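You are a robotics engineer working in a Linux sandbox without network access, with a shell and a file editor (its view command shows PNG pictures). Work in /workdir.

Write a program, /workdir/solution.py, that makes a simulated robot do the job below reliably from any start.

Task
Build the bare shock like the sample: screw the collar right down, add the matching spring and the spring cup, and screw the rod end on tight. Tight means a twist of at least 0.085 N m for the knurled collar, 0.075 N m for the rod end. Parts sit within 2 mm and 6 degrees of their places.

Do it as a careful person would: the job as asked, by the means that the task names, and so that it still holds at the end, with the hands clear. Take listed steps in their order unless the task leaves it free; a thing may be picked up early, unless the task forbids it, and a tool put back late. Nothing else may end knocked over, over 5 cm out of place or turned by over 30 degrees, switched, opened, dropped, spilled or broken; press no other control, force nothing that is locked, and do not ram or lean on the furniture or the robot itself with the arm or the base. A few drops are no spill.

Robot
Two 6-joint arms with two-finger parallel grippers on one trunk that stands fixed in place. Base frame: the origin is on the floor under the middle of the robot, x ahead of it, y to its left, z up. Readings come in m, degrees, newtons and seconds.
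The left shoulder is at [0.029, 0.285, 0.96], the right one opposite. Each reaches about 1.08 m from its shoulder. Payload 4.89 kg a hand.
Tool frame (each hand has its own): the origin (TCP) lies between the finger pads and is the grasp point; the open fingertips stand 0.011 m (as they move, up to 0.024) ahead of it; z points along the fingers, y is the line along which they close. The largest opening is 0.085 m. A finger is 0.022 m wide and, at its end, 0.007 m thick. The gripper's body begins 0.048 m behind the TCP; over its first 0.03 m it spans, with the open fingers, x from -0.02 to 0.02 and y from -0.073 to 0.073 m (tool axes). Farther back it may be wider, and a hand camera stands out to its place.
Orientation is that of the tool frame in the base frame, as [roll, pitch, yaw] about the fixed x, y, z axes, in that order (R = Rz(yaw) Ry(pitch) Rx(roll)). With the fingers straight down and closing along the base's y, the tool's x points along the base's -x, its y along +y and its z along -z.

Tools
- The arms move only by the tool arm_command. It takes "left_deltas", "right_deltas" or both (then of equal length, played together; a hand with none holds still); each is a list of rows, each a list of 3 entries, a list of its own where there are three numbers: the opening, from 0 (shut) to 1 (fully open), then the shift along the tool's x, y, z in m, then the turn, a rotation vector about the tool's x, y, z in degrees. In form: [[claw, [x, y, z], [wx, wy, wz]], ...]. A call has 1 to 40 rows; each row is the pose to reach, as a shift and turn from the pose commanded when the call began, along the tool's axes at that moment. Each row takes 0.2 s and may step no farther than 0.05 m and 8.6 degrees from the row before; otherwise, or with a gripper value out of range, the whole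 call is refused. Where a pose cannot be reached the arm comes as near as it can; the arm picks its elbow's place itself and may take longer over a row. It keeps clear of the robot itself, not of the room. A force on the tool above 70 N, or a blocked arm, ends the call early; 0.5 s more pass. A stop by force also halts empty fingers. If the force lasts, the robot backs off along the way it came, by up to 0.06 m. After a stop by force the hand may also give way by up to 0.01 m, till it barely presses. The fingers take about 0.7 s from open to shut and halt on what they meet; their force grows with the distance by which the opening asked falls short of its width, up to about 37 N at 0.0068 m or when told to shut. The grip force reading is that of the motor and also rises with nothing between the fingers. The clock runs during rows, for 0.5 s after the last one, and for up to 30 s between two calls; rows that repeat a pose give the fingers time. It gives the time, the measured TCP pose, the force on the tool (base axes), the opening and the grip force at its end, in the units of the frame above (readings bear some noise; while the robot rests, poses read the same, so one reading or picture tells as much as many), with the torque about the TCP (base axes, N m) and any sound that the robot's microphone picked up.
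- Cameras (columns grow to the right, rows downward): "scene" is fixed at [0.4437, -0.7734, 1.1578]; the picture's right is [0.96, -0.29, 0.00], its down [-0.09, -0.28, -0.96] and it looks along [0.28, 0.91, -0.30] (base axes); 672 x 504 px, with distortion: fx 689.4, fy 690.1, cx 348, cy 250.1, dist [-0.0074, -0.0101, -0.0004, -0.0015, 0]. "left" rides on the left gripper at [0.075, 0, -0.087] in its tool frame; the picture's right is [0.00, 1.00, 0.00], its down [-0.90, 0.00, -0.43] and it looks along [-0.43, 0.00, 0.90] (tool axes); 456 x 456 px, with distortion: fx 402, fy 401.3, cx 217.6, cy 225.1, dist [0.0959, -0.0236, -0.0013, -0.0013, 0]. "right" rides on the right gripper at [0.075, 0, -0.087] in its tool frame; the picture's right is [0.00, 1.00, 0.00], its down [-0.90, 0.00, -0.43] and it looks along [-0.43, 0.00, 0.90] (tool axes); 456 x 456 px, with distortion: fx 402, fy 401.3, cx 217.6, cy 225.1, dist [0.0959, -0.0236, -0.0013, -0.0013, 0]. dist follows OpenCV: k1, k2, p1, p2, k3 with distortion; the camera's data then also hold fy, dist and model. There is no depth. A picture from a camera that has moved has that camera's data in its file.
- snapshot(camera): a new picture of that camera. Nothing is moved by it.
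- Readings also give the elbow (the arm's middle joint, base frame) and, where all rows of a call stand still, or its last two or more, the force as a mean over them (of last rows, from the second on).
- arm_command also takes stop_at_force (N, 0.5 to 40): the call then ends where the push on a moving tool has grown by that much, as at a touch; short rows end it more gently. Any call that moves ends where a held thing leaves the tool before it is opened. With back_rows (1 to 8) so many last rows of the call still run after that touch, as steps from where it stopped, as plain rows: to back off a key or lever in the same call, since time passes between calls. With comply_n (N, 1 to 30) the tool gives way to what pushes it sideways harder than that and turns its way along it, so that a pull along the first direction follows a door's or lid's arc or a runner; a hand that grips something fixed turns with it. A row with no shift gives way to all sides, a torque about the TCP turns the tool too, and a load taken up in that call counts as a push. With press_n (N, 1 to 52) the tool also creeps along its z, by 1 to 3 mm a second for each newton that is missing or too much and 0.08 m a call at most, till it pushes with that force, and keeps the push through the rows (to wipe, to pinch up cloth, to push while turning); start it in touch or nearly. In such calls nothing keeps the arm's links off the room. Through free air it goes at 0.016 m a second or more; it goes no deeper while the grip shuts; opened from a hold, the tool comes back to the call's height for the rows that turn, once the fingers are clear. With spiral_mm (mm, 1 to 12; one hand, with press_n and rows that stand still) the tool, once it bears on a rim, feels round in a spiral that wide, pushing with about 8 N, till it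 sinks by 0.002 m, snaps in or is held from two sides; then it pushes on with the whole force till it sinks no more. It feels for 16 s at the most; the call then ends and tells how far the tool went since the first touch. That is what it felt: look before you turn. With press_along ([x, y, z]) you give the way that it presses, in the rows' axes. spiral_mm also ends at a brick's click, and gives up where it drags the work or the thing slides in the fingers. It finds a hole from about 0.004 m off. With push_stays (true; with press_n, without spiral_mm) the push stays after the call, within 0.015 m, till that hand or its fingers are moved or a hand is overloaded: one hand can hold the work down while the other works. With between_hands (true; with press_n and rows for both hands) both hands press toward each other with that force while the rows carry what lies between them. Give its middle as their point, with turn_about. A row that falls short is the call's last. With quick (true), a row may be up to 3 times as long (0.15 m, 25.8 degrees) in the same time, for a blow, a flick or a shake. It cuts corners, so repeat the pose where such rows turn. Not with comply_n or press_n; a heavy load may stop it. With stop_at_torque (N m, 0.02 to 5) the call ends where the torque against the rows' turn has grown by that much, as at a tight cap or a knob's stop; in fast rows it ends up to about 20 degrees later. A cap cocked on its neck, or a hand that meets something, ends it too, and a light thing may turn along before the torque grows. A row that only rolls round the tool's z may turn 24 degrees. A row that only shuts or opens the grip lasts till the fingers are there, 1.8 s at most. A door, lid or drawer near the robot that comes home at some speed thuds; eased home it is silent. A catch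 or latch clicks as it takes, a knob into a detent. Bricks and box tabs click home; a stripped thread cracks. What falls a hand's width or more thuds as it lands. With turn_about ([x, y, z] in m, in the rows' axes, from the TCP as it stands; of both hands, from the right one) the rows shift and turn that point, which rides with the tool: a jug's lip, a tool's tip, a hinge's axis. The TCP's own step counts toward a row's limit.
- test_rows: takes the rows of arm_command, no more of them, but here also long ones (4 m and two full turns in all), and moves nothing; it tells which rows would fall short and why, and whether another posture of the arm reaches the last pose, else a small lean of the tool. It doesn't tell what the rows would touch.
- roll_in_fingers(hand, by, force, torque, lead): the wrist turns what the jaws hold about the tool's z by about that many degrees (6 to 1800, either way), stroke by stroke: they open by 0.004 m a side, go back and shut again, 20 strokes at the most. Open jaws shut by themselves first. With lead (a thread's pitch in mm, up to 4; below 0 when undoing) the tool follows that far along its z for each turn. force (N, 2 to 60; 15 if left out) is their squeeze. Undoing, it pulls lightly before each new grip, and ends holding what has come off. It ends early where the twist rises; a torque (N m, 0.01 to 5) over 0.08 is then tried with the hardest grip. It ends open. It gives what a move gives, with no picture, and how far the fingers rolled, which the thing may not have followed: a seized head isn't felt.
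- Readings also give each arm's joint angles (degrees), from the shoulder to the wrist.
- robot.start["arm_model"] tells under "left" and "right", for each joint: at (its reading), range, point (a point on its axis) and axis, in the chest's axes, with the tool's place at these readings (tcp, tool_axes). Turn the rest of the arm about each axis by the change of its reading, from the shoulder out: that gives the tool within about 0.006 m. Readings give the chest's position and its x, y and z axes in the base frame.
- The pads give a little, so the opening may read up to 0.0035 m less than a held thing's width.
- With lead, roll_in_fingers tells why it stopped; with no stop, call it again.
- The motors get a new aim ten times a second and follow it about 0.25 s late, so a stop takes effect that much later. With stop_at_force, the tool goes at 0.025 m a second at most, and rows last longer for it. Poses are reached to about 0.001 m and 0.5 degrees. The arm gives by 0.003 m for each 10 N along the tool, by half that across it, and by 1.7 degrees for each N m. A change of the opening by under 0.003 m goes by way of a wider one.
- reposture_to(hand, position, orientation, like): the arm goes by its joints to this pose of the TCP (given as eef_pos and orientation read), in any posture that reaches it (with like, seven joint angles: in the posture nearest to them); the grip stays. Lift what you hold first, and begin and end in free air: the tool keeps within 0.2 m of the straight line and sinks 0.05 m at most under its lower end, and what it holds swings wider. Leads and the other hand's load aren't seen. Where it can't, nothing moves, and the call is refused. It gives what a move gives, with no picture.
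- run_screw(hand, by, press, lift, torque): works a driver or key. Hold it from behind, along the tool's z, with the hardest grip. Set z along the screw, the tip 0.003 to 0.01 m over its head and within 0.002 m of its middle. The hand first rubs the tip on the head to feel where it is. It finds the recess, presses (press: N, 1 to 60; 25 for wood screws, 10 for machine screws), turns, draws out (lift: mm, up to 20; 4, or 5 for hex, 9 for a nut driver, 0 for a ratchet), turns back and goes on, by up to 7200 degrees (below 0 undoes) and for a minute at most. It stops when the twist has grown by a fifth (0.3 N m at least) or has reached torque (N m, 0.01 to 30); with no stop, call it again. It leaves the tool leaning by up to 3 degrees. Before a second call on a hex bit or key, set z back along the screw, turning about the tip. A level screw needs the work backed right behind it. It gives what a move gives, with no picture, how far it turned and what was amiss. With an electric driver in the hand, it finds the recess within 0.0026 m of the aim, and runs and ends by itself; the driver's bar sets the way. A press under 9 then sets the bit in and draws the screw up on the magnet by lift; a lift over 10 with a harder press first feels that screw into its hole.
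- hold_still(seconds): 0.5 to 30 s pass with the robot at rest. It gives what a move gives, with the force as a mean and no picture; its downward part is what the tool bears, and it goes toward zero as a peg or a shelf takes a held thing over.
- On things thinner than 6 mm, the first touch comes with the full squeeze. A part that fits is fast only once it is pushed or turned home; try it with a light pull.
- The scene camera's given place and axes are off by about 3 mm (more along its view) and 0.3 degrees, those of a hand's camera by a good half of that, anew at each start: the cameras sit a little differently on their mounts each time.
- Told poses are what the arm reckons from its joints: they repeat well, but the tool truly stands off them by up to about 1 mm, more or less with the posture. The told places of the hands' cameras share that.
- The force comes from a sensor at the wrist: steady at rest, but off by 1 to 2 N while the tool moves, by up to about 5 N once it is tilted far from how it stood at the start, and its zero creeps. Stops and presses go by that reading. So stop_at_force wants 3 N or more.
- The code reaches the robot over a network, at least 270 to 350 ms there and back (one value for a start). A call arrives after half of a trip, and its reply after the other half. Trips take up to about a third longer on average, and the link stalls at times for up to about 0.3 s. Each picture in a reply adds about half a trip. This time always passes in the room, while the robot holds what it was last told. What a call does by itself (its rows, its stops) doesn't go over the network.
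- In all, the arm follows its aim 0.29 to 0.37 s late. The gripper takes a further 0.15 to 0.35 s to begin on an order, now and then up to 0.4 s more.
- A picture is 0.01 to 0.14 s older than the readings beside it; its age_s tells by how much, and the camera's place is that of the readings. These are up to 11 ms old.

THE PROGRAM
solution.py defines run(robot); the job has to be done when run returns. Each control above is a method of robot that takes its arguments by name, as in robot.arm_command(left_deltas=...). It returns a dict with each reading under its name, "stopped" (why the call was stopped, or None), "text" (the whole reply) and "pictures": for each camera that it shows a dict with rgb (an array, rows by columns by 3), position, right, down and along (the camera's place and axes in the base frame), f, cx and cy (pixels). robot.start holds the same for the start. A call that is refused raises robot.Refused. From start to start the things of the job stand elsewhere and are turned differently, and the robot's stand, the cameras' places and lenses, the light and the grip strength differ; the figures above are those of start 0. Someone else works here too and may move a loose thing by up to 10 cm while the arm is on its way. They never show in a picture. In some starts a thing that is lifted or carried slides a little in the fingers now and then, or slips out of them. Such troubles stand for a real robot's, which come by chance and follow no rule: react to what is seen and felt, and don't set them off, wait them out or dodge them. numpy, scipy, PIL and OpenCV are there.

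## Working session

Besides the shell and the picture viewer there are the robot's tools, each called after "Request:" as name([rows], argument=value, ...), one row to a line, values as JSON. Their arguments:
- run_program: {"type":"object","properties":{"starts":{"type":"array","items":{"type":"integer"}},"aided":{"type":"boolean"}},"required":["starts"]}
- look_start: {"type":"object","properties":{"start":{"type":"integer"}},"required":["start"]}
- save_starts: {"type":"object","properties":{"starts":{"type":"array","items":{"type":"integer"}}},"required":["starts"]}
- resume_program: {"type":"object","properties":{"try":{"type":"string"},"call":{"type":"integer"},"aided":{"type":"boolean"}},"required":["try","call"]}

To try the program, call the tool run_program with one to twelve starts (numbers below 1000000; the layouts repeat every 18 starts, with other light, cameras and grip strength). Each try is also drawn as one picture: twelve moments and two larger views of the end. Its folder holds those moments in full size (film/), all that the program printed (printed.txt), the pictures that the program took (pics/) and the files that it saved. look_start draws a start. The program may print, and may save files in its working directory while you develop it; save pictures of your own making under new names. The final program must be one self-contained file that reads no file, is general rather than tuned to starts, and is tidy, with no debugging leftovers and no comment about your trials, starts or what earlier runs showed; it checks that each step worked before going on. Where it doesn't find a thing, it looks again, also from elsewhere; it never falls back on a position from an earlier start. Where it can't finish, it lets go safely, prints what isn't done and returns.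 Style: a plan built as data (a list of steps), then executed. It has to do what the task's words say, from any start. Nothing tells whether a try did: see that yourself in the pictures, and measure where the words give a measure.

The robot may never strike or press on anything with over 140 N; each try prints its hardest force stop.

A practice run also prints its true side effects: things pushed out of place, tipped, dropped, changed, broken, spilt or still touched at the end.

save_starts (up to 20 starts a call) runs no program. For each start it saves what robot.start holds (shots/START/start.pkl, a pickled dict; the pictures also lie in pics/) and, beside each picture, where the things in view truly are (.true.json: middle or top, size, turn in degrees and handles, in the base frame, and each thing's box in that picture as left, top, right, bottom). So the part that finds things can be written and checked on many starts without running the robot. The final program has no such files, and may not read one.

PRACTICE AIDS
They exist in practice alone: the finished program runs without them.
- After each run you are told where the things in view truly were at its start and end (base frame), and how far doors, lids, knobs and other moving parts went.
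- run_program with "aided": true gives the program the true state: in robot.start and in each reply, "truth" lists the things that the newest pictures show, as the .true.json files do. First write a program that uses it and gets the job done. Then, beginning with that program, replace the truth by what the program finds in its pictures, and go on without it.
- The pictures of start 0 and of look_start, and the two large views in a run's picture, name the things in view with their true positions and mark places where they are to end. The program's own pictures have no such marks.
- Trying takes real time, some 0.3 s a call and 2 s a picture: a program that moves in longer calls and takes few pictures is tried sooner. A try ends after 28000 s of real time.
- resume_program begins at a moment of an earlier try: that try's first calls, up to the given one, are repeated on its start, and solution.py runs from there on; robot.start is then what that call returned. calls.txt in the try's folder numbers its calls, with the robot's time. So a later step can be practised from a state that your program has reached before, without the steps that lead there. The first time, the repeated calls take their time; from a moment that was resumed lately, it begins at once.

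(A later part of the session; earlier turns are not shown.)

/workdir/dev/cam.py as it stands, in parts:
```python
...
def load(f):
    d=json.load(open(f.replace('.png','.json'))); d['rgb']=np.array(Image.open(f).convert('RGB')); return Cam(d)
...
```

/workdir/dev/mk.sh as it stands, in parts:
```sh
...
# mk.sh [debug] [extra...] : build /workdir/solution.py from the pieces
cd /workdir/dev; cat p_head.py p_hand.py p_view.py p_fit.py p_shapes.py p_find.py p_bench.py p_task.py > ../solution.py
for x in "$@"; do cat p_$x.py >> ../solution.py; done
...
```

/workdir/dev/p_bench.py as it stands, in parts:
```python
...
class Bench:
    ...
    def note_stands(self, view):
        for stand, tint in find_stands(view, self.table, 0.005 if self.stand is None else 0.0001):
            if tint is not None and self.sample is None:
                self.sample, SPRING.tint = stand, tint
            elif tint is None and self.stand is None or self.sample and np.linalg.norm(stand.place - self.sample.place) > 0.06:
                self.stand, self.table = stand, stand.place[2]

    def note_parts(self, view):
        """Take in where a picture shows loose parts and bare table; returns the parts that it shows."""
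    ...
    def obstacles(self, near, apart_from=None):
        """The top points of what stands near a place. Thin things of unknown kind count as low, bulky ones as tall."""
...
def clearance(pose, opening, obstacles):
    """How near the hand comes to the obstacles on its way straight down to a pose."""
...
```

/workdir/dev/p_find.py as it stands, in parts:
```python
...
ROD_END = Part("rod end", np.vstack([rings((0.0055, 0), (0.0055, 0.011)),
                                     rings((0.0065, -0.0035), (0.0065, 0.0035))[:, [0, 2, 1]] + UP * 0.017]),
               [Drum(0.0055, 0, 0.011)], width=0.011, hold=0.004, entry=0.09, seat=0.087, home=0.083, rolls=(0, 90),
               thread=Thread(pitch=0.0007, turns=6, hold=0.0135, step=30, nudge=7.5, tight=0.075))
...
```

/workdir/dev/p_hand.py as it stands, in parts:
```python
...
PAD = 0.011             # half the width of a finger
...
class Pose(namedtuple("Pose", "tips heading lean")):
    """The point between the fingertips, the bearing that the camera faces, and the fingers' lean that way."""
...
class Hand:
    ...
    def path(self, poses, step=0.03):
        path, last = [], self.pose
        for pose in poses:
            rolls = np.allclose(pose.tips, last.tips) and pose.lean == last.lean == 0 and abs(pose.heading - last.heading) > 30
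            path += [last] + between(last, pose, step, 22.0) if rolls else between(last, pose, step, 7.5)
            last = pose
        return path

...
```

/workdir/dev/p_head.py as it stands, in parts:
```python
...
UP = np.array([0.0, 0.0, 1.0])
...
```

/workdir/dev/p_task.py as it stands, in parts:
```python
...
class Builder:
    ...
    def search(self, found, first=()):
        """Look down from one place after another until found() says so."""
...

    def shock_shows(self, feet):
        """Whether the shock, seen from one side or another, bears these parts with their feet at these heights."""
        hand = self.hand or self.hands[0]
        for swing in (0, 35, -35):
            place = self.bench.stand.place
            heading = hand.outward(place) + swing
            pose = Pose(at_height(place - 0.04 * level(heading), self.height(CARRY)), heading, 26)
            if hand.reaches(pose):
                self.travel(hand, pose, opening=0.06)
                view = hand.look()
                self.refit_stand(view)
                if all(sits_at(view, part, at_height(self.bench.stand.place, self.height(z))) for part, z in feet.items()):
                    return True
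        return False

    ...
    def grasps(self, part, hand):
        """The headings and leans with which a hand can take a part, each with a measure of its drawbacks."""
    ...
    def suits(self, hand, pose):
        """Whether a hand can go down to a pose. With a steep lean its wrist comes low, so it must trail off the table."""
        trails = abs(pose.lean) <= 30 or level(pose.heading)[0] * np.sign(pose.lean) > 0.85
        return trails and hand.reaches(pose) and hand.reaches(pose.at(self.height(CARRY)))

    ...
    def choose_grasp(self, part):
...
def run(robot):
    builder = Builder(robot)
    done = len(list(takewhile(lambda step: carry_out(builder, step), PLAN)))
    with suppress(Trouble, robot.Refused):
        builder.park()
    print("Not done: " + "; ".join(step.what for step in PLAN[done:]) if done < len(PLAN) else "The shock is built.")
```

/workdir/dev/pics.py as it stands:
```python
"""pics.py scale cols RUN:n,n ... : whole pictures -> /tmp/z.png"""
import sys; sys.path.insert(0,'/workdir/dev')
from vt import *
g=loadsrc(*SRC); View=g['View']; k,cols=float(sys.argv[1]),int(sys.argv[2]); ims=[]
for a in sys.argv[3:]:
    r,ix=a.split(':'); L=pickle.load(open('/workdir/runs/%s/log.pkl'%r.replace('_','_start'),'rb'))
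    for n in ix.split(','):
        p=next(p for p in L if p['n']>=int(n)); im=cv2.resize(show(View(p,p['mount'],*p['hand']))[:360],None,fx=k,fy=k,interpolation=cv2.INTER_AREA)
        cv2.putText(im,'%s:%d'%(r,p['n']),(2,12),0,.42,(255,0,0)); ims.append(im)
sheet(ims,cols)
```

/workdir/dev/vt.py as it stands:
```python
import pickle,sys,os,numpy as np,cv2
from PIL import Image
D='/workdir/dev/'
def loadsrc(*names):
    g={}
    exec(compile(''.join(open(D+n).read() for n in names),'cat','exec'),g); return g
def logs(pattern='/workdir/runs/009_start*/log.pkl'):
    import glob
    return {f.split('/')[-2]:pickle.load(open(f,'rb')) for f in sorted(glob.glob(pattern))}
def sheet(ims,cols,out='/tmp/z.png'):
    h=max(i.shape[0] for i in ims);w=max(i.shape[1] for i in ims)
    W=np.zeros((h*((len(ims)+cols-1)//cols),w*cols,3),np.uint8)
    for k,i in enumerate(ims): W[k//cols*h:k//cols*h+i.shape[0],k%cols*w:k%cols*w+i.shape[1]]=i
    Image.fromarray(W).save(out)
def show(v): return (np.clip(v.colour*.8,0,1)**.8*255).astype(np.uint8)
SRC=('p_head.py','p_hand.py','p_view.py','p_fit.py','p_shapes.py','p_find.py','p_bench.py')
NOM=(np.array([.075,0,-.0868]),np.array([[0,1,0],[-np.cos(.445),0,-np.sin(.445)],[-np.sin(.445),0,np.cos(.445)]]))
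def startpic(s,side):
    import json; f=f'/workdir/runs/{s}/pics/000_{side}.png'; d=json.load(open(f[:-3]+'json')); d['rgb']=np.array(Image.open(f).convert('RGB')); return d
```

Request:
run_program(starts=[58,61,62], aided=true)

```text
start 58: the program ran to its end; ended at 2649 s after 1156 calls; force stops 0; side effects: none; picture: runs/016_start58/film.png
truly, at the start (base frame, m): blue coil spring middle [0.783, 0.086, 0.756], turned -70.0 degrees; spring cup middle [0.765, 0.01, 0.745], turned -160.0 degrees; knurled collar middle [0.91, -0.046, 0.744], turned -60.0 degrees; rod end middle [0.81, -0.034, 0.752], turned 144.0 degrees; left tow shackle middle [0.822, -0.26, 0.827], turned to 0.0 degrees (shut 0.0, open 100.0); left front truck wheel middle [0.754, -0.356, 0.793], turned to 0.0 degrees (shut 0.0, open 360.0); left steering knuckle middle [0.78, -0.353, 0.795], turned to 0.0 degrees (shut -14.0, open 14.0); right tow shackle middle [0.878, -0.26, 0.827], turned to 0.0 degrees (shut 0.0, open 100.0); tie rod middle [0.838, -0.324, 0.806], slid to 0.0 (shut -0.008, open 0.008); sandpaper sheet middle [0.833, -0.196, 0.741], its own corners [[0.856, -0.144, 0.74], [0.777, -0.187, 0.74], [0.81, -0.248, 0.74], [0.889, -0.206, 0.74]], 100% lying open; temperature dial middle [0.912, -0.202, 0.816], turned to 0.0 degrees (shut 0.0, open 240.0); soldering station switch middle [0.894, -0.154, 0.762], turned to -12.0 degrees (shut -12.0, open 12.0); yellow coil spring middle [0.787, 0.158, 0.756], turned -20.0 degrees; right steering knuckle middle [0.92, -0.353, 0.795], turned to 0.0 degrees (shut -14.0, open 14.0); model truck middle [0.85, -0.51, 0.834], turned -90.0 degrees; soldering station middle [1.017, -0.2, 0.794], turned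 -90.0 degrees
truly, at the end (base frame, m): blue coil spring middle [0.878, 0.071, 0.8], turned 69.0 degrees; spring cup middle [0.877, 0.071, 0.818], turned 91.0 degrees; knurled collar middle [0.877, 0.071, 0.78], turned -120.0 degrees; rod end middle [0.782, 0.084, 0.745], turned -54.0 degrees; left front truck wheel middle [0.754, -0.356, 0.793], turned to 0.0 degrees (shut 0.0, open 360.0); left steering knuckle middle [0.78, -0.353, 0.795], turned to 0.0 degrees (shut -14.0, open 14.0); left tow shackle middle [0.822, -0.26, 0.827], turned to 0.0 degrees (shut 0.0, open 100.0); tie rod middle [0.838, -0.324, 0.806], slid to 0.0 (shut -0.008, open 0.008); yellow coil spring middle [0.787, 0.158, 0.756], turned -20.0 degrees; right tow shackle middle [0.878, -0.26, 0.827], turned to 0.0 degrees (shut 0.0, open 100.0); model truck middle [0.85, -0.51, 0.834], turned -90.0 degrees; sandpaper sheet middle [0.833, -0.196, 0.741], its own corners [[0.856, -0.144, 0.74], [0.777, -0.187, 0.74], [0.81, -0.248, 0.74], [0.889, -0.206, 0.74]], 100% lying open; truck body shell middle [0.85, -0.533, 0.892], turned -90.0 degrees; temperature dial middle [0.912, -0.202, 0.816], turned to 0.0 degrees (shut 0.0, open 240.0); sample shock middle [0.876, 0.205, 0.794], turned -90.0 degrees; right steering knuckle middle [0.92, -0.353, 0.795], turned to 0.0 degrees (shut -14.0, open 14.0)
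truly, parts that move: left tow shackle turns from 0 (shut) to 100 (open) degrees: 0 at the start, 0 to 0 on the way, 0 at the end; left front truck wheel turns from 0 (shut) to 360 (open) degrees: 0 at the start, 0 to 0 on the way, 0 at the end; left steering knuckle turns from -14 (shut) to 14 (open) degrees: 0 at the start, 0 to 0 on the way, 0 at the end; right tow shackle turns from 0 (shut) to 100 (open) degrees: 0 at the start, 0 to 0 on the way, 0 at the end; tie rod slides from -8 (shut) to 8 (open) mm: 0 at the start, 0 to 0 on the way, 0 at the end; temperature dial turns from 0 (shut) to 240 (open) degrees: 0 at the start, 0 to 0 on the way, 0 at the end; soldering station switch turns from -12 (shut) to 12 (open) degrees: -12 at the start, -12 to -12 on the way, -12 at the end; right steering knuckle turns from -14 (shut) to 14 (open) degrees: 0 at the start, 0 to 0 on the way, 0 at the end
[30] toppled rod end tip [ 0.835 -0.019  0.775]
[52] seen rod end lying
[86] fetch rod end: the hand met something on its way down
[91] fetch rod end: the hand met something on its way down
[96] fetch rod end: the hand met something on its way down
[114] toppled spring cup flip [ 0.86  -0.039  0.76 ]
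[116] seen spring cup upright
[133] fetched spring cup
[146] topple collar: the hand met something on its way down
[170] topple collar: the hand met something on its way down
[190] toppled collar flip [0.797 0.026 0.746]
[192] seen collar upright
[209] fetched collar
[224] toppled spring tip [ 0.916 -0.041  0.775]
[226] seen spring lying
[261] fetched spring
[351] topple rod end: the rod end does not stay on its foot
[441] topple rod end: the rod end does not stay on its foot
[531] topple rod end: the rod end does not stay on its foot
[621] fetch rod end: the rod end does not stay on its foot
[711] fetch rod end: the rod end does not stay on its foot
[801] fetch rod end: the rod end does not stay on its foot
[975] put the rod end on: the rod end does not stay on its foot
[1065] put the rod end on: the rod end does not stay on its foot
[1155] put the rod end on: the rod end does not stay on its foot
[1156] Not done: put the rod end on; screw the rod end tight

start 61: the program ran to its end; ended at 806 s after 334 calls; force stops 0; side effects: none; picture: runs/016_start61/film.png
truly, at the start (base frame, m): blue coil spring middle [0.708, 0.067, 0.756], turned -77.0 degrees; spring cup middle [0.729, -0.004, 0.745], turned -169.0 degrees; knurled collar middle [0.889, -0.092, 0.744], turned 117.0 degrees; rod end middle [0.813, -0.062, 0.752], turned -109.0 degrees; yellow coil spring middle [0.737, 0.108, 0.756], turned -20.0 degrees; left tow shackle middle [0.772, -0.31, 0.827], turned to 0.0 degrees (shut 0.0, open 100.0); sample shock middle [0.826, 0.155, 0.794], turned -90.0 degrees; left front truck wheel middle [0.704, -0.406, 0.793], turned to 0.0 degrees (shut 0.0, open 360.0); left steering knuckle middle [0.73, -0.403, 0.795], turned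 to 0.0 degrees (shut -14.0, open 14.0); right tow shackle middle [0.828, -0.31, 0.827], turned to 0.0 degrees (shut 0.0, open 100.0); tie rod middle [0.788, -0.374, 0.806], slid to 0.0 (shut -0.008, open 0.008); sandpaper sheet middle [0.783, -0.246, 0.741], its own corners [[0.806, -0.194, 0.74], [0.727, -0.237, 0.74], [0.76, -0.298, 0.74], [0.839, -0.256, 0.74]], 100% lying open; temperature dial middle [0.862, -0.252, 0.816], turned to 0.0 degrees (shut 0.0, open 240.0); shock stand middle [0.826, 0.02, 0.785], turned -90.0 degrees; soldering station switch middle [0.844, -0.204, 0.762], turned to -12.0 degrees (shut -12.0, open 12.0)
truly, at the end (base frame, m): blue coil spring middle [0.705, 0.067, 0.756], turned 45.0 degrees; spring cup middle [0.73, -0.005, 0.745], turned 4.0 degrees; knurled collar middle [0.852, -0.077, 0.744], turned -72.0 degrees; rod end middle [0.954, -0.125, 0.745], turned 159.0 degrees; yellow coil spring middle [0.737, 0.108, 0.756], turned -20.0 degrees; shock stand middle [0.826, 0.02, 0.785], turned -90.0 degrees; sample shock middle [0.826, 0.155, 0.794], turned -90.0 degrees; transmitter power switch middle [0.978, 0.092, 0.78], turned to -12.0 degrees (shut -12.0, open 12.0); throttle lever middle [0.99, 0.129, 0.796], slid to -0.0 (shut -0.022, open 0.022); steering wheel middle [0.996, 0.045, 0.789], turned to -0.0 degrees (shut -35.0, open 35.0); radio transmitter middle [1.007, 0.086, 0.788], turned -86.0 degrees; soldering station switch middle [0.844, -0.204, 0.762], turned to -12.0 degrees (shut -12.0, open 12.0); transmitter battery middle [1.013, 0.095, 0.786], turned -86.0 degrees; iron cord middle [0.934, -0.125, 0.748]; sandpaper sheet middle [0.783, -0.246, 0.741], its own corners [[0.806, -0.194, 0.74], [0.727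, -0.237, 0.74], [0.76, -0.298, 0.74], [0.839, -0.256, 0.74]], 100% lying open; temperature dial middle [0.862, -0.252, 0.816], turned to 0.0 degrees (shut 0.0, open 240.0)
truly, parts that move: left tow shackle turns from 0 (shut) to 100 (open) degrees: 0 at the start, 0 to 0 on the way, 0 at the end; left front truck wheel turns from 0 (shut) to 360 (open) degrees: 0 at the start, 0 to 0 on the way, 0 at the end; left steering knuckle turns from -14 (shut) to 14 (open) degrees: 0 at the start, 0 to 0 on the way, 0 at the end; right tow shackle turns from 0 (shut) to 100 (open) degrees: 0 at the start, 0 to 0 on the way, 0 at the end; tie rod slides from -8 (shut) to 8 (open) mm: 0 at the start, 0 to 0 on the way, 0 at the end; temperature dial turns from 0 (shut) to 240 (open) degrees: 0 at the start, 0 to 0 on the way, 0 at the end; soldering station switch turns from -12 (shut) to 12 (open) degrees: -12 at the start, -12 to -12 on the way, -12 at the end; right steering knuckle turns from -14 (shut) to 14 (open) degrees: 0 at the start, 0 to 0 on the way, 0 at the end
[28] toppled rod end tip [ 0.765 -0.028  0.775]
[46] seen rod end lying
[121] fetch rod end: the right hand was stopped: stopped in row 14 (right hand): the held thing left the tool; the commanded pose is now the measured one
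[126] no flip grasp
[138] toppled spring cup flip [ 0.728 -0.005  0.741]
[140] seen spring cup upright
[157] fetched spring cup
[171] topple collar: the hand met something on its way down
[202] topple collar: the hand met something on its way down
[225] no flip grasp
[237] toppled collar flip [ 0.851 -0.077  0.741]
[239] seen collar upright
[258] fetched collar
[273] toppled spring tip [ 0.822 -0.071  0.774]
[277] seen spring lying
[327] fetch spring: not everything that is needed can be seen
[327] topple rod end: row 1 steps farther than a row can; nothing moved
[327] topple rod end: row 1 steps farther than a row can; nothing moved
[327] topple rod end: row 1 steps farther than a row can; nothing moved
[327] put the collar on: row 1 steps farther than a row can; nothing moved
[327] put the collar on: row 1 steps farther than a row can; nothing moved
[327] put the collar on: row 1 steps farther than a row can; nothing moved
[327] Not done: put the collar on; screw the collar right down; put the matching spring on; put the spring cup on; put the rod end on; screw the rod end tight

start 62: the program ran to its end; ended at 779 s after 341 calls; force stops 0; side effects: none; picture: runs/016_start62/film.png
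truly, at the start (base frame, m): blue coil spring middle [0.766, 0.015, 0.756], turned 111.0 degrees; spring cup middle [0.906, -0.027, 0.745], turned -84.0 degrees; knurled collar middle [0.806, -0.04, 0.744], turned -8.0 degrees; rod end middle [0.817, 0.011, 0.752], turned 141.0 degrees; yellow coil spring middle [0.787, 0.158, 0.756], turned -20.0 degrees; sample shock middle [0.876, 0.205, 0.794], turned -90.0 degrees; left tow shackle middle [0.822, -0.26, 0.827], turned to 0.0 degrees (shut 0.0, open 100.0); left front truck wheel middle [0.754, -0.356, 0.793], turned to 0.0 degrees (shut 0.0, open 360.0); left steering knuckle middle [0.78, -0.353, 0.795], turned to 0.0 degrees (shut -14.0, open 14.0); shock stand middle [0.876, 0.07, 0.785], turned -90.0 degrees; tie rod middle [0.838, -0.324, 0.806], slid to 0.0 (shut -0.008, open 0.008); right tow shackle middle [0.878, -0.26, 0.827], turned to 0.0 degrees (shut 0.0, open 100.0)
truly, at the end (base frame, m): blue coil spring middle [0.793, -0.034, 0.75], turned 89.0 degrees; spring cup middle [0.788, -0.012, 0.745], turned 71.0 degrees; knurled collar middle [0.877, 0.07, 0.78], turned 119.0 degrees; rod end middle [0.821, -0.057, 0.745], turned 145.0 degrees; left front truck wheel middle [0.754, -0.356, 0.793], turned to 0.0 degrees (shut 0.0, open 360.0); left steering knuckle middle [0.78, -0.353, 0.795], turned to 0.0 degrees (shut -14.0, open 14.0); left tow shackle middle [0.822, -0.26, 0.827], turned to 0.0 degrees (shut 0.0, open 100.0); tie rod middle [0.838, -0.324, 0.806], slid to 0.0 (shut -0.008, open 0.008); yellow coil spring middle [0.787, 0.158, 0.756], turned -20.0 degrees; right tow shackle middle [0.878, -0.26, 0.827], turned to 0.0 degrees (shut 0.0, open 100.0); model truck middle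 [0.85, -0.51, 0.834], turned -90.0 degrees; sandpaper sheet middle [0.833, -0.196, 0.741], its own corners [[0.856, -0.144, 0.74], [0.777, -0.187, 0.74], [0.81, -0.248, 0.74], [0.889, -0.206, 0.74]], 100% lying open; truck body shell middle [0.85, -0.533, 0.892], turned -90.0 degrees; temperature dial middle [0.912, -0.202, 0.816], turned to 0.0 degrees (shut 0.0, open 240.0); sample shock middle [0.876, 0.205, 0.794], turned -90.0 degrees; small screw middle [0.797, -0.518, 0.742], turned -70.0 degrees
truly, parts that move: left tow shackle turns from 0 (shut) to 100 (open) degrees: 0 at the start, 0 to 0 on the way, 0 at the end; left front truck wheel turns from 0 (shut) to 360 (open) degrees: 0 at the start, 0 to 0 on the way, 0 at the end; left steering knuckle turns from -14 (shut) to 14 (open) degrees: 0 at the start, 0 to 0 on the way, 0 at the end; tie rod slides from -8 (shut) to 8 (open) mm: 0 at the start, 0 to 0 on the way, 0 at the end; right tow shackle turns from 0 (shut) to 100 (open) degrees: 0 at the start, 0 to 0 on the way, 0 at the end; temperature dial turns from 0 (shut) to 240 (open) degrees: 0 at the start, 0 to 0 on the way, 0 at the end; right steering knuckle turns from -14 (shut) to 14 (open) degrees: 0 at the start, 0 to 0 on the way, 0 at the end; steering wheel turns from -35 (shut) to 35 (open) degrees: -0 at the start, -0 to -0 on the way, -0 at the end
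[30] toppled rod end tip [ 0.854 -0.04   0.775]
[32] seen rod end lying
[67] fetched rod end
[80] topple spring cup: the hand met something on its way down
[103] no flip grasp
[115] toppled spring cup flip [ 0.786 -0.013  0.743]
[117] seen spring cup upright
[134] fetched spring cup
[139] no flip grasp
[151] toppled collar flip [ 0.806 -0.041  0.741]
[153] seen collar upright
[160] fetch collar: the collar is not between the fingers
[176] toppled spring tip [ 0.814 -0.048  0.775]
[180] seen spring lying
[186] fetch spring: the hand met something on its way down
[191] fetch spring: the hand met something on its way down
[196] fetch spring: the hand met something on its way down
[214] toppled rod end tip [ 0.857 -0.042  0.775]
[216] seen rod end lying
[220] fetch rod end: the hand met something on its way down
[225] fetch rod end: the hand met something on its way down
[230] fetch rod end: the hand met something on its way down
[329] put the matching spring on: the hand met something on its way down
[334] put the matching spring on: the hand met something on its way down
[339] put the matching spring on: the hand met something on its way down
[341] Not done: put the matching spring on; put the spring cup on; put the rod end on; screw the rod end tight
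```

```bash
cd /workdir/dev
cat > tr.sh <<'E'
#!/bin/bash
# tr.sh RUN from to [name] : compact trace; PIC lines show only the truth of name
awk -v a=$2 -v b=$3 '/^#/{if(on)print;next}{on=($1>=a&&$1<=b)} on' /workdir/runs/${1/_/_start}/trace.txt | python3 -c "
import sys,re
last=''
for l in sys.stdin:
    if 'PIC' in l:
        m=re.search(r'${4:-XXX}=(\[.*?\]\S*)',l)
        if m and m[1]!=last: print('   ',l.split()[0],m[1].replace(' ','')); last=m[1]
    else: print(re.sub(r' t\d+ | tips| tw \S+|\{.*?\}|; the commanded.*|\(\w+ hand\)|0\.(?=\d{4})',' ',l.rstrip()).replace(', ',',').replace('  ',' ')[:150])"
E
chmod +x tr.sh; ./tr.sh 016_58 52 91 "rod end" | grep -v "rise<"; echo; ./tr.sh 016_58 262 300 "rod end"| grep -v "rise<"
```

```text
    52 [0.769,-0.01,0.745]/106.0/90
## seen rod end lying
53 l move<travel<look_at_part  7651 - 0090 8711 hd 17.7 ln 0.3 w 0224 F [-0.1,0.2,-0.4] 
55 l move<travel<search  7464 - 0083 9608 hd -31.2 ln 0.1 w 0851 F [0.2,-0.2,-0.2] 
57 l move<travel<search  7697 1201 9606 hd -0.1 ln 0.1 w 0851 F [0.1,-0.2,-0.6] 
59 l move<park<travel  5499 2937 1.0002 hd -0.1 ln 0.2 w 0851 F [0.3,0.0,-0.8] 
60 r move<travel<search  6498 - 0698 9608 hd 30.8 ln 9.9 w 0851 F [-0.5,-0.2,0.2] 
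61 r move<travel<search  7707 - 0703 9598 hd 0.1 ln -0.0 w 0851 F [-0.9,-0.2,0.0] 
63 r move<park<travel  5491 - 2934 9999 hd -0.1 ln -0.1 w 0851 F [0.2,0.5,-0.1] 
64 l move<travel<search  5799 2700 9605 hd -16.0 ln 9.9 w 0851 F [0.0,-0.4,-0.6] 
65 l move<travel<search  6999 2703 9596 hd 0.2 ln -0.1 w 0851 F [-0.2,0.3,-0.8] 
67 l move<park<travel  5492 2936 1.0005 hd 0.1 ln 0.3 w 0851 F [0.0,-0.1,-1.1] 
68 r move<travel<search  5798 - 2001 9606 hd 22.7 ln 9.9 w 0851 F [-0.8,-0.2,0.0] 
69 r move<travel<search  7004 - 1997 9603 hd 0.1 ln 0.1 w 0851 F [-0.2,0.0,-0.1] 
71 r move<travel<search  6601 0304 9609 hd 0.1 ln 0.1 w 0851 F [-0.1,-0.2,0.2] 
73 r move<park<travel  5495 - 2942 9994 hd -0.1 ln -0.0 w 0851 F [-0.4,0.2,0.1] 
74 l move<travel<search  7001 1699 9608 hd -21.6 ln 9.8 w 0851 F [-0.4,0.2,-0.1] 
75 l move<travel<search  8202 1701 9602 hd -49.9 ln 0.1 w 0851 F [-0.1,0.2,-0.5] 
77 l move<travel<look_at_part  7685 - 0083 8702 hd -162.5 ln -0.0 w 0221 F [0.0,-0.2,-0.2] 
79 l move<travel<search  7478 - 0084 9603 hd -31.0 ln -0.0 w 0848 F [-0.3,-0.1,-0.4] 
81 l move<travel<search  7700 1197 9604 hd -0.2 ln -0.0 w 0848 F [0.0,-0.2,-1.0] 
83 l move<travel<look_at_part  7688 - 0097 8699 hd 15.4 ln 0.1 w 0216 F [-0.1,0.3,-0.4] 
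85 l move<take<fetch  7688 - 0097 8701 hd 19.0 ln -0.0 w 0216 F [0.4,0.0,-0.3] 
86 l feel<descend<take  7691 - 0104 7513 hd 18.9 ln 0.0 w 0221 F [-0.2,-0.3,0.1]  stopped in row 27 : the force on the tool changed by as much as was 
## fetch rod end: the hand met something on its way down
88 l move<travel<look_at_part  7685 - 0092 8708 hd 19.0 ln -0.0 w 0216 F [0.2,-0.6,-0.2] 
90 l move<take<fetch  7687 - 0093 8709 hd 17.9 ln 0.3 w 0216 F [0.2,-0.2,-0.6] 
91 l feel<descend<take  7696 - 0105 7511 hd 17.9 ln -0.0 w 0221 F [-0.4,-0.1,0.5]  stopped in row 27 : the force on the tool changed by as much as was
## fetch rod end: the hand met something on its way down

262 l move<travel<look_at_part  7728 - 0134 8704 hd -157.0 ln 0.1 w 0221 F [0.0,0.3,0.2] 
264 l move<take<topple  7737 - 0130 8708 hd -157.4 ln -0.1 w 0221 F [0.3,-0.5,0.0] 
265 l feel<descend<take  7740 - 0132 7415 hd -157.4 ln -0.1 w 0221 F [-0.5,-0.6,-0.3]  
266 l grip<take<topple  7739 - 0131 7417 hd -157.4 ln 0.1 w 0141 F [0.2,-0.2,-0.3] 
    267 [0.773,-0.013,0.747]/110.0/89
    269 [0.773,-0.013,0.876]/110.0/89
270 l move<travel<set_down  7839 0850 8703 hd 34.9 ln -0.0 w 0144 F [-0.3,-0.7,-0.5] 
    271 [0.785,0.086,0.876]/-58.0/89
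272 l feel<set_down<take  7839 0849 7409 hd 35.3 ln -0.0 w 0144 F [0.0,-0.2,0.2]  stopped in row 28 : the force on the tool changed by as much as was 
    273 [0.785,0.086,0.746]/-58.0/89
274 l move<set_down<take  7836 0851 7420 hd 35.3 ln -0.0 w 0144 F [0.0,-0.4,-0.4] 
    275 [0.785,0.086,0.747]/-58.0/89
276 l grip<release<set_down  7836 0851 7420 hd 35.3 ln -0.0 w 0232 F [0.0,-0.2,-0.2] 
278 l move<travel<search  7631 0847 9608 hd 0.2 ln -0.0 w 0851 F [-0.1,-0.1,-0.2] 
    279 [0.784,0.085,0.745]/-57.0/90
280 l move<travel<look_at_part  7841 0848 8699 hd -148.7 ln -0.1 w 0221 F [-0.1,-0.1,-0.2] 
282 l move<take<topple  7846 0855 8701 hd -146.9 ln -0.1 w 0221 F [0.0,0.0,-0.1] 
283 l feel<descend<take  7852 0853 7420 hd -146.9 ln -0.1 w 0221 F [0.3,-0.5,-0.5]  
284 l grip<take<topple  7851 0852 7424 hd -146.9 ln -0.0 w 0131 F [-0.3,-0.2,1.2] 
    287 [0.784,0.086,0.874]/-57.0/90
288 l move<travel<set_down  7833 0853 8709 hd -144.7 ln -0.0 w 0131 F [0.1,0.3,-0.6] 
    289 [0.783,0.085,0.874]/-55.0/90
290 l feel<set_down<take  7840 0850 7424 hd -144.7 ln -0.0 w 0131 F [-0.1,-0.4,0.6]  stopped in row 28 : the force on the tool changed by as much as w
    291 [0.783,0.085,0.745]/-54.0/91
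292 l move<set_down<take  7841 0849 7433 hd -144.7 ln -0.0 w 0131 F [0.2,-0.1,-0.4] 
    293 [0.783,0.085,0.746]/-54.0/91
294 l grip<release<set_down  7841 0849 7433 hd -144.7 ln -0.0 w 0216 F [0.1,-0.3,-0.4] 
296 l move<travel<search  7633 0851 9612 hd -0.1 ln -0.0 w 0851 F [0.2,0.1,-0.8] 
    297 [0.784,0.084,0.745]/-56.0/90
298 l move<travel<look_at_part  7843 0840 8699 hd -147.0 ln -0.0 w 0224 F [0.7,-0.4,0.2] 
300 l move<take<topple  7845 0849 8699 hd -145.9 ln -0.0 w 0224 F [0.1,-0.3,-0.4] 
```

```bash
cd /workdir/dev; cat > replay.py <<'E'
"""replay(run, upto): a Builder whose bench has taken in the logged pictures up to a call"""
import sys; sys.path.insert(0,'/workdir/dev')
from vt import *
import glob
g=loadsrc(*SRC,'p_task.py')
def replay(run,upto,first=0):
    class R: start=pickle.load(open(sorted(glob.glob('/workdir/shots/*/start.pkl'))[0],'rb'))
    B=g['Builder'](R); b=B.bench; g['SPRING'].tint=np.array([-.344,-.112,.461])
    for p in pickle.load(open('/workdir/runs/%s/log.pkl'%run.replace('_','_start'),'rb')):
        if p['n']>upto or not p['tag'].startswith('look<') or p['hold'] or 'shock_shows' in p['tag'] or 'look_at_stand<put' in p['tag'] or 'look_at_stand<screw' in p['tag']: continue
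        v=g['View'](p,p['mount'],*p['hand'])
        if p['stand']: b.stand=g['Stand'](*p['stand']); b.table=p['table']
        if p['sample']: b.sample=g['Stand'](*p['sample'])
        if not (p['stand'] and p['sample']): b.note_stands(v)
        b.fitted=[q for q in g['PARTS'] if q.name in p['fitted']]
        b.note_parts(v)
    return B
E
cat > /tmp/t11.py <<'E'
from replay import *
globals().update({k:v for k,v in g.items() if not k.startswith('__')})
B=replay('016_58',281); b=B.bench; s=b.loose[ROD_END]; print(s)
ob=b.obstacles(s.place,ROD_END)
for h in B.hands:
    for hd,ln,dr in B.grasps(ROD_END,h):
        pose=Pose(s.place+UP*(.001+PAD*np.sin(np.radians(ln))),hd,ln); print(h.side,round(hd),ln,round(dr,1),B.suits(h,pose),round(clearance(pose,.022,ob),4))
print(B.choose_grasp(ROD_END)[1])
im=np.dstack([b.covered*255,b.bare*160,(b.covered&~b.bare)*255]).astype(np.uint8)[60:190,50:170]
Image.fromarray(cv2.resize(im[::-1],None,fx=4,fy=4,interpolation=0)).save('/tmp/z.png')
E
python3 /tmp/t11.py 2>&1 | tail -12 || true; cd /workdir/dev; PYTHONPATH=. python3 /tmp/t11.py | tail -9;  ./tr.sh 016_61 318 328 | cut -c1-220; grep -n "Refused\|refus" ../runs/016_start61/calls.txt | head -3; tail -4 ../runs/016_start61/calls.txt | cut -c1-300
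```

```text
Traceback (most recent call last):
  File "/tmp/t11.py", line 1, in <module>
    from replay import *
ModuleNotFoundError: No module named 'replay'
318 l move<park<travel  4166 4699 1.0657 hd 34.1 ln -8.1 w 0851 F [0.8,0.1,-0.5] 
319 r move<travel<search  5185 - 0263 7477 hd 160.7 ln -33.6 w 0851 F [-0.7,-0.4,-0.1] 
320 r move<travel<search  4524 0240 6606 hd -167.3 ln -27.8 w 0851 F [-1.2,-0.8,-0.6] 
322 r move<park<travel  6830 0666 8839 hd 142.6 ln -46.4 w 0851 F [-1.7,-1.1,-1.0] 
323 l move<travel<search  6028 3087 9912 hd 1.2 ln -0.2 w 0851 F [-0.4,0.9,-0.1] 
324 l move<travel<search  7003 3779 9741 hd -39.9 ln -7.6 w 0851 F [-0.1,-0.1,-0.4] 
326 l move<travel<search  7451 3117 9654 hd 110.0 ln 3.3 w 0851 F [-0.5,0.2,-1.0] 
## fetch spring: not everything that is needed can be seen
## topple rod end: row 1 steps farther than a row can; nothing moved
## topple rod end: row 1 steps farther than a row can; nothing moved
## topple rod end: row 1 steps farther than a row can; nothing moved
## put the collar on: row 1 steps farther than a row can; nothing moved
## put the collar on: row 1 steps farther than a row can; nothing moved
## put the collar on: row 1 steps farther than a row can; nothing moved
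## Not done: put the collar on; screw the collar right down; put the matching spring on; put the spring cup on; put the rod end on; screw the rod end 
324 792.3 s arm_command
325 792.7 s snapshot
326 799.7 s arm_command
327 800.1 s snapshotTraceback (most recent call last):
  File "/tmp/t11.py", line 1, in <module>
    from replay import *
  File "/workdir/dev/replay.py", line 3, in <module>
    from vt import *
  File "/workdir/dev/vt.py", line 1, in <module>
    import pickle,sys,os,numpy as np,cv2
ModuleNotFoundError: No module named 'cv2'
```

```bash
cd /workdir/dev; ./tr.sh 016_61 272 300 "blue coi" | cut -c1-200; cp /tmp/t11.py t11.py; python3 t11.py | tail -9; rm t11.py
```

```text
272 l grip<release<topple  8223 - 0705 7743 hd -175.0 ln -50.0 w 0288 F [1.1,-0.6,1.0] 
273 l move<rise<topple  8224 - 0705 8686 hd -175.0 ln -49.9 w 0288 F [1.9,-0.3,0.8] 
## toppled spring tip [ 0.822 -0.071 0.774]
274 l move<park<travel  5508 2939 1.0012 hd -0.0 ln -0.0 w 0288 F [-0.5,-0.4,-0.7] 
275 r move<travel<search  6823 - 0710 9588 hd 29.4 ln 9.8 w 0848 F [-0.2,0.5,-0.6] 
276 r move<travel<search  8024 - 0706 9583 hd -0.1 ln 0.1 w 0848 F [0.1,0.3,-0.1] 
    277 [0.807,-0.071,0.75]/-86.0/90
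## seen spring lying
278 r move<travel<look_at_part  8056 - 0712 8698 hd 4.0 ln -0.3 w 0307 F [0.4,0.6,0.2] 
280 r move<take<fetch  8062 - 0713 8698 hd 3.7 ln 30.2 w 0307 F [-0.5,0.4,-2.1] 
281 r feel<descend<take  8060 - 0707 7469 hd 3.7 ln 30.2 w 0307 F [-0.3,-0.2,-1.2]  
282 r grip<take<fetch  8060 - 0707 7469 hd 3.7 ln 30.2 w 0200 F [-0.6,-0.3,-1.3] 
    283 [0.808,-0.071,0.75]/-86.0/90
284 r move<rise<travel  8055 - 0706 8698 hd 3.7 ln 30.1 w 0200 F [-0.6,0.0,-2.0] 
    285 [0.807,-0.071,0.873]/-86.0/90
286 r move<travel<set_down  7071 0668 8700 hd 166.9 ln -60.0 w 0200 F [-1.6,-0.7,-2.6] 
    287 [0.705,0.067,0.869]/45.0/1
288 r feel<set_down<take  7072 0667 7571 hd 166.7 ln -60.2 w 0200 F [-2.0,-1.0,2.2]  
    289 [0.705,0.067,0.756]/45.0/1
290 r move<set_down<take  7073 0667 7570 hd 166.8 ln -60.1 w 0200 F [-1.9,-0.6,0.4] 
292 r grip<release<set_down  7071 0671 7559 hd 166.8 ln -59.7 w 0288 F [-1.9,-0.8,-2.6] 
293 r move<rise<set_down  7065 0664 8699 hd 166.8 ln -59.7 w 0288 F [-2.3,-0.3,-2.5] 
294 r move<park<travel  6832 0667 8844 hd 142.8 ln -46.5 w 0288 F [-1.0,-0.3,-1.3] 
295 l move<travel<search  5511 2953 9993 hd 0.2 ln -0.3 w 0835 F [2.2,10.4,-4.7] 
296 l move<travel<search  6476 3613 9835 hd 34.1 ln -8.3 w 0851 F [-0.1,0.1,-0.7] 
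    297 [0.705,0.067,0.756]/45.0/0
298 l move<travel<search  6847 4521 9764 hd 34.1 ln -8.3 w 0851 F [0.1,-0.9,-0.3] 
300 l move<park<travel  4168 4698 1.0649 hd 34.3 ln -8.0 w 0851 F [0.2,0.1,-0.8] 
Sighting(place=array([0.78484109, 0.08543732, 0.74048411]), rest='lying', yaw=np.float64(213.0817282331833), misfit=0.2822517152755145)
left -147 0 8.0 True 0.0109
left 33 30 1.2 True 0.0008
left 33 0 8.0 True 0.0109
right 33 30 0.0 True 0.0008
right 33 0 8.0 True 0.0109
Pose(tips=array([0.78484109, 0.08543732, 0.74148411]), heading=np.float64(-146.91827176681667), lean=0)
```

```bash
cd /workdir/dev
for r in 58 61 62; do grep -B1 "met something" ../runs/016_start$r/trace.txt | grep -v "^--" | awk '/^##/{next}{print}' | sed -E 's/ t[0-9]+ / /; s/ tips//; s/ tw .*stopped in row/ row/; s/\(.*//' | cut -c1-120 | sed "s/^/$r: /"; done; ./tr.sh 016_62 152 161 "knurled " | cut -c1-130; python3 pics.py .65 4 016_58:143,166 016_61:168,198 016_62:77,182,218,156
```

```text
58: 86 l feel<descend<take 0.7691 -0.0104 0.7513 hd 18.9 ln 0.0 w 0.0221 F [-0.2, -0.3, 0.1] row 27 
58: 91 l feel<descend<take 0.7696 -0.0105 0.7511 hd 17.9 ln -0.0 w 0.0221 F [-0.4, -0.1, 0.5] row 27 
58: 96 l feel<descend<take 0.7695 -0.0109 0.7512 hd 17.2 ln 0.1 w 0.0221 F [-0.1, -0.2, 0.3] row 26 
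58: 146 PIC#46 set_down<topple blue coi=[0.783, 0.086, 0.756]/-70.0/0 spring c=[0.843, -0.051, 0.745]/83.0/0 knurled =[0.91,
58: 170 l feel<descend<topple 0.9173 -0.0434 0.7739 hd 31.5 ln 48.0 w 0.0365 F [-1.7, -0.2, 2.1] row 23 
61: 171 PIC#56 set_down<topple blue coi=[0.708, 0.067, 0.756]/-77.0/0 spring c=[0.73, -0.005, 0.745]/4.0/0 knurled =[0.845, 
61: 202 PIC#66 set_down<topple blue coi=[0.708, 0.067, 0.756]/-77.0/0 spring c=[0.73, -0.005, 0.745]/4.0/0 knurled =[0.894, 
62: 80 PIC#27 set_down<topple blue coi=[0.766, 0.015, 0.756]/111.0/0 spring c=[0.902, -0.03, 0.812]/97.0/116 knurled =[0.805
62: 186 r feel<descend<take 0.7974 -0.0369 0.7554 hd 3.3 ln 30.1 w 0.0313 F [0.3, -1.9, 0.0] row 26 
62: 191 r feel<descend<take 0.7974 -0.0375 0.7556 hd 1.5 ln 30.2 w 0.0313 F [0.2, -2.1, 0.5] row 26 
62: 196 r feel<descend<take 0.7968 -0.0375 0.7554 hd 3.8 ln 30.1 w 0.0313 F [0.9, -1.6, 0.5] row 26 
62: 220 l feel<descend<take 0.8206 -0.0585 0.7568 hd 54.1 ln 0.1 w 0.0216 F [0.4, -0.2, 0.0] row 26 
62: 225 l feel<descend<take 0.8210 -0.0587 0.7568 hd 53.6 ln -0.1 w 0.0216 F [0.0, -0.7, 0.4] row 25 
62: 230 l feel<descend<take 0.8206 -0.0587 0.7520 hd 54.1 ln 0.1 w 0.0216 F [0.2, -0.1, 1.4] row 26 
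62: 329 l feel<descend<take 0.7921 -0.0348 0.7553 hd -1.2 ln 29.9 w 0.0313 F [1.3, 1.0, 1.1] row 26 
62: 334 l feel<descend<take 0.7916 -0.0348 0.7552 hd -1.2 ln 30.1 w 0.0313 F [1.0, -0.2, 1.8] row 26 
62: 339 l feel<descend<take 0.7913 -0.0352 0.7552 hd -1.4 ln 30.0 w 0.0313 F [1.2, 0.7, 2.4] row 26 
152 l move<travel<search  7861 - 0413 9599 hd 0.2 ln 0.1 w 0853 F [0.4,-0.8,-0.9] 
    153 [0.806,-0.04,0.744]/-173.0/0
## seen collar upright
154 l move<travel<look_at_part  8057 - 0408 8702 hd -46.7 ln -0.3 w 0365 F [-0.4,-0.8,0.0] 
155 l feel<descend<look_at_part  8059 - 0413 7948 hd -46.6 ln 0.2 w 0365 F [0.2,-0.5,-0.3]  
157 l move<take<fetch  8059 - 0413 7949 hd -46.6 ln 0.2 w 0365 F [0.2,-0.2,-0.2] 
158 l feel<descend<take  8055 - 0405 7421 hd -46.6 ln 0.2 w 0365 F [0.0,-0.6,0.5]  
159 l grip<take<fetch  8055 - 0405 7422 hd -46.6 ln 0.2 w 0000 F [-0.1,-0.5,0.6] 
    160 [0.752,-0.061,0.744]/159.0/0
## fetch collar: the collar is not between the fingers
161 l move<rise<let_go  8059 - 0408 8696 hd -46.6 ln 0.2 w 0000 F [0.7,-0.3,-0.5] 
```

View /tmp/z.png

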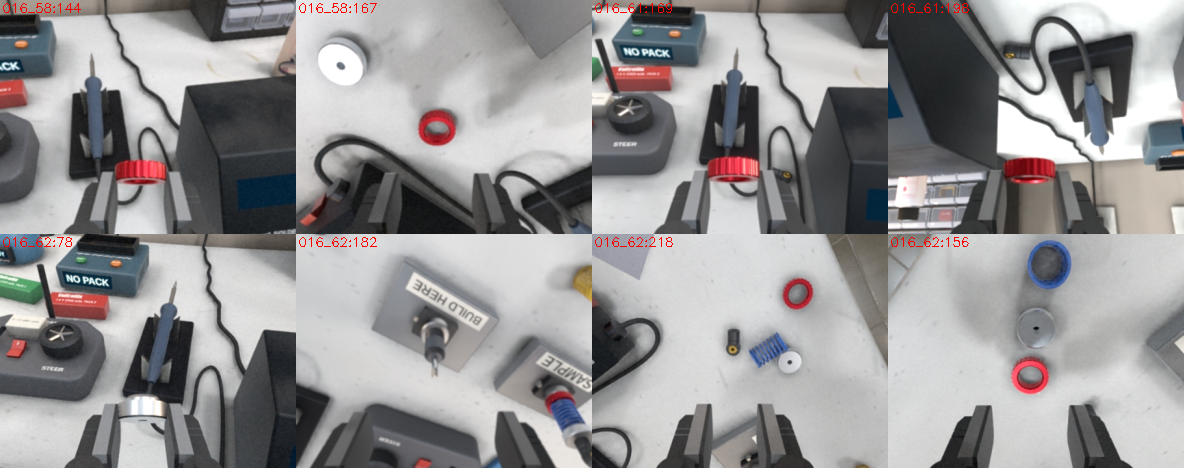

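```bash
cd /workdir/dev; (./tr.sh 016_58 143 146; ./tr.sh 016_58 168 170; ./tr.sh 016_61 168 171; ./tr.sh 016_61 199 202; ./tr.sh 016_62 77 80; ./tr.sh 016_58 107 110; ./tr.sh 016_58 183 186) | cut -c1-150; grep -m1 "^145 " ../runs/016_start58/trace.txt | cut -c150-400; python3 - <<'E'
import pickle,glob,numpy as np
s=pickle.load(open(sorted(glob.glob('/workdir/shots/*/start.pkl'))[0],'rb')); m=s['arm_model']['right']
print(np.round(m['point'],3).tolist(),np.round(m['axis'],2).tolist(),m['tcp'],m['range'])
E
```

```text
143 l move<travel<set_down  9108 - 0443 8699 hd 171.7 ln -68.1 w 0248 F [0.3,-0.7,0.3] 
145 l feel<set_down<topple  9088 - 0454 8103 hd 171.1 ln -68.8 w 0248 F [-0.1,-0.4,0.2]  stopped in row 19 : the arm was blocked (forearm on something
## topple collar: the hand met something on its way down
168 l move<rise<travel  9097 - 0469 8702 hd -43.7 ln 16.0 w 0365 F [0.3,0.2,-0.1] 
169 l move<travel<topple  9170 - 0432 8702 hd 31.1 ln 48.1 w 0365 F [-0.8,-0.5,0.1] 
170 l feel<descend<topple  9173 - 0434 7739 hd 31.5 ln 48.0 w 0365 F [-1.7,-0.2,2.1]  stopped in row 23 : the force on the tool changed by as much as 
## topple collar: the hand met something on its way down
168 r move<travel<set_down  8511 - 0770 8704 hd -176.5 ln -68.2 w 0248 F [-2.3,-0.5,-3.1] 
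170 r feel<set_down<topple  8429 - 0771 7846 hd -176.4 ln -68.8 w 0248 F [-1.3,-0.9,-3.3]  stopped in row 23 : the arm was blocked (forearm on somethi
## topple collar: the hand met something on its way down
199 r move<travel<set_down  8893 - 0923 8697 hd 161.4 ln -68.1 w 0248 F [-2.5,-1.4,-1.8] 
201 r feel<set_down<topple  8919 - 0915 8093 hd 161.4 ln -68.6 w 0248 F [-2.3,-1.4,-3.1]  stopped in row 20 : the arm was blocked (forearm on somethin
## topple collar: the hand met something on its way down
77 l move<travel<set_down  9050 - 0287 8696 hd -167.9 ln -68.0 w 0224 F [2.8,1.7,1.0] 
79 l feel<set_down<topple  9038 - 0300 8042 hd -167.8 ln -68.8 w 0224 F [3.2,1.3,1.0]  stopped in row 20 : the arm was blocked (forearm on something o
## topple spring cup: the hand met something on its way down
107 l move<travel<set_down  8596 - 0392 8697 hd -149.9 ln -68.1 w 0227 F [-0.4,-0.8,-0.1] 
109 l feel<set_down<topple  8610 - 0393 7607 hd -149.7 ln -68.2 w 0227 F [-0.3,-1.3,-0.2]  
183 l move<travel<set_down  7965 0266 8709 hd -157.9 ln -68.0 w 0248 F [-0.4,-1.1,0.4] 
185 l feel<set_down<topple  7966 0251 7509 hd -158.5 ln -67.9 w 0248 F [-0.3,-0.9,1.0]  stopped in row 26 : the force on the tool changed by as much a
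ow 19 (left hand): the arm was blocked (forearm on something outside); the commanded pose is now the measured one
[[0.06, -0.42, 0.0], [0.075, -0.283, 0.0], [0.075, -0.283, 0.0], [0.058, -0.413, 0.425], [0.439, -0.454, 0.342], [0.453, -0.328, 0.342], [0.552, -0.339, 0.242]] [[0.0, 0.0, 1.0], [0.11, 0.99, 0.0], [0.0, 0.0, 0.0], [0.11, 0.99, 0.0], [-0.11, -0.99, 0.0], [-0.99, 0.11, -0.0], [0.0, 0.0, -1.0]] [0.5525, -0.3387, 0.1004] [[-170.0, 170.0], [-95.0, 112.0], [0.0, 0.0], [2.0, 164.0], [-66.0, 273.0], [-170.0, 170.0], [-175.0, 175.0]]
```

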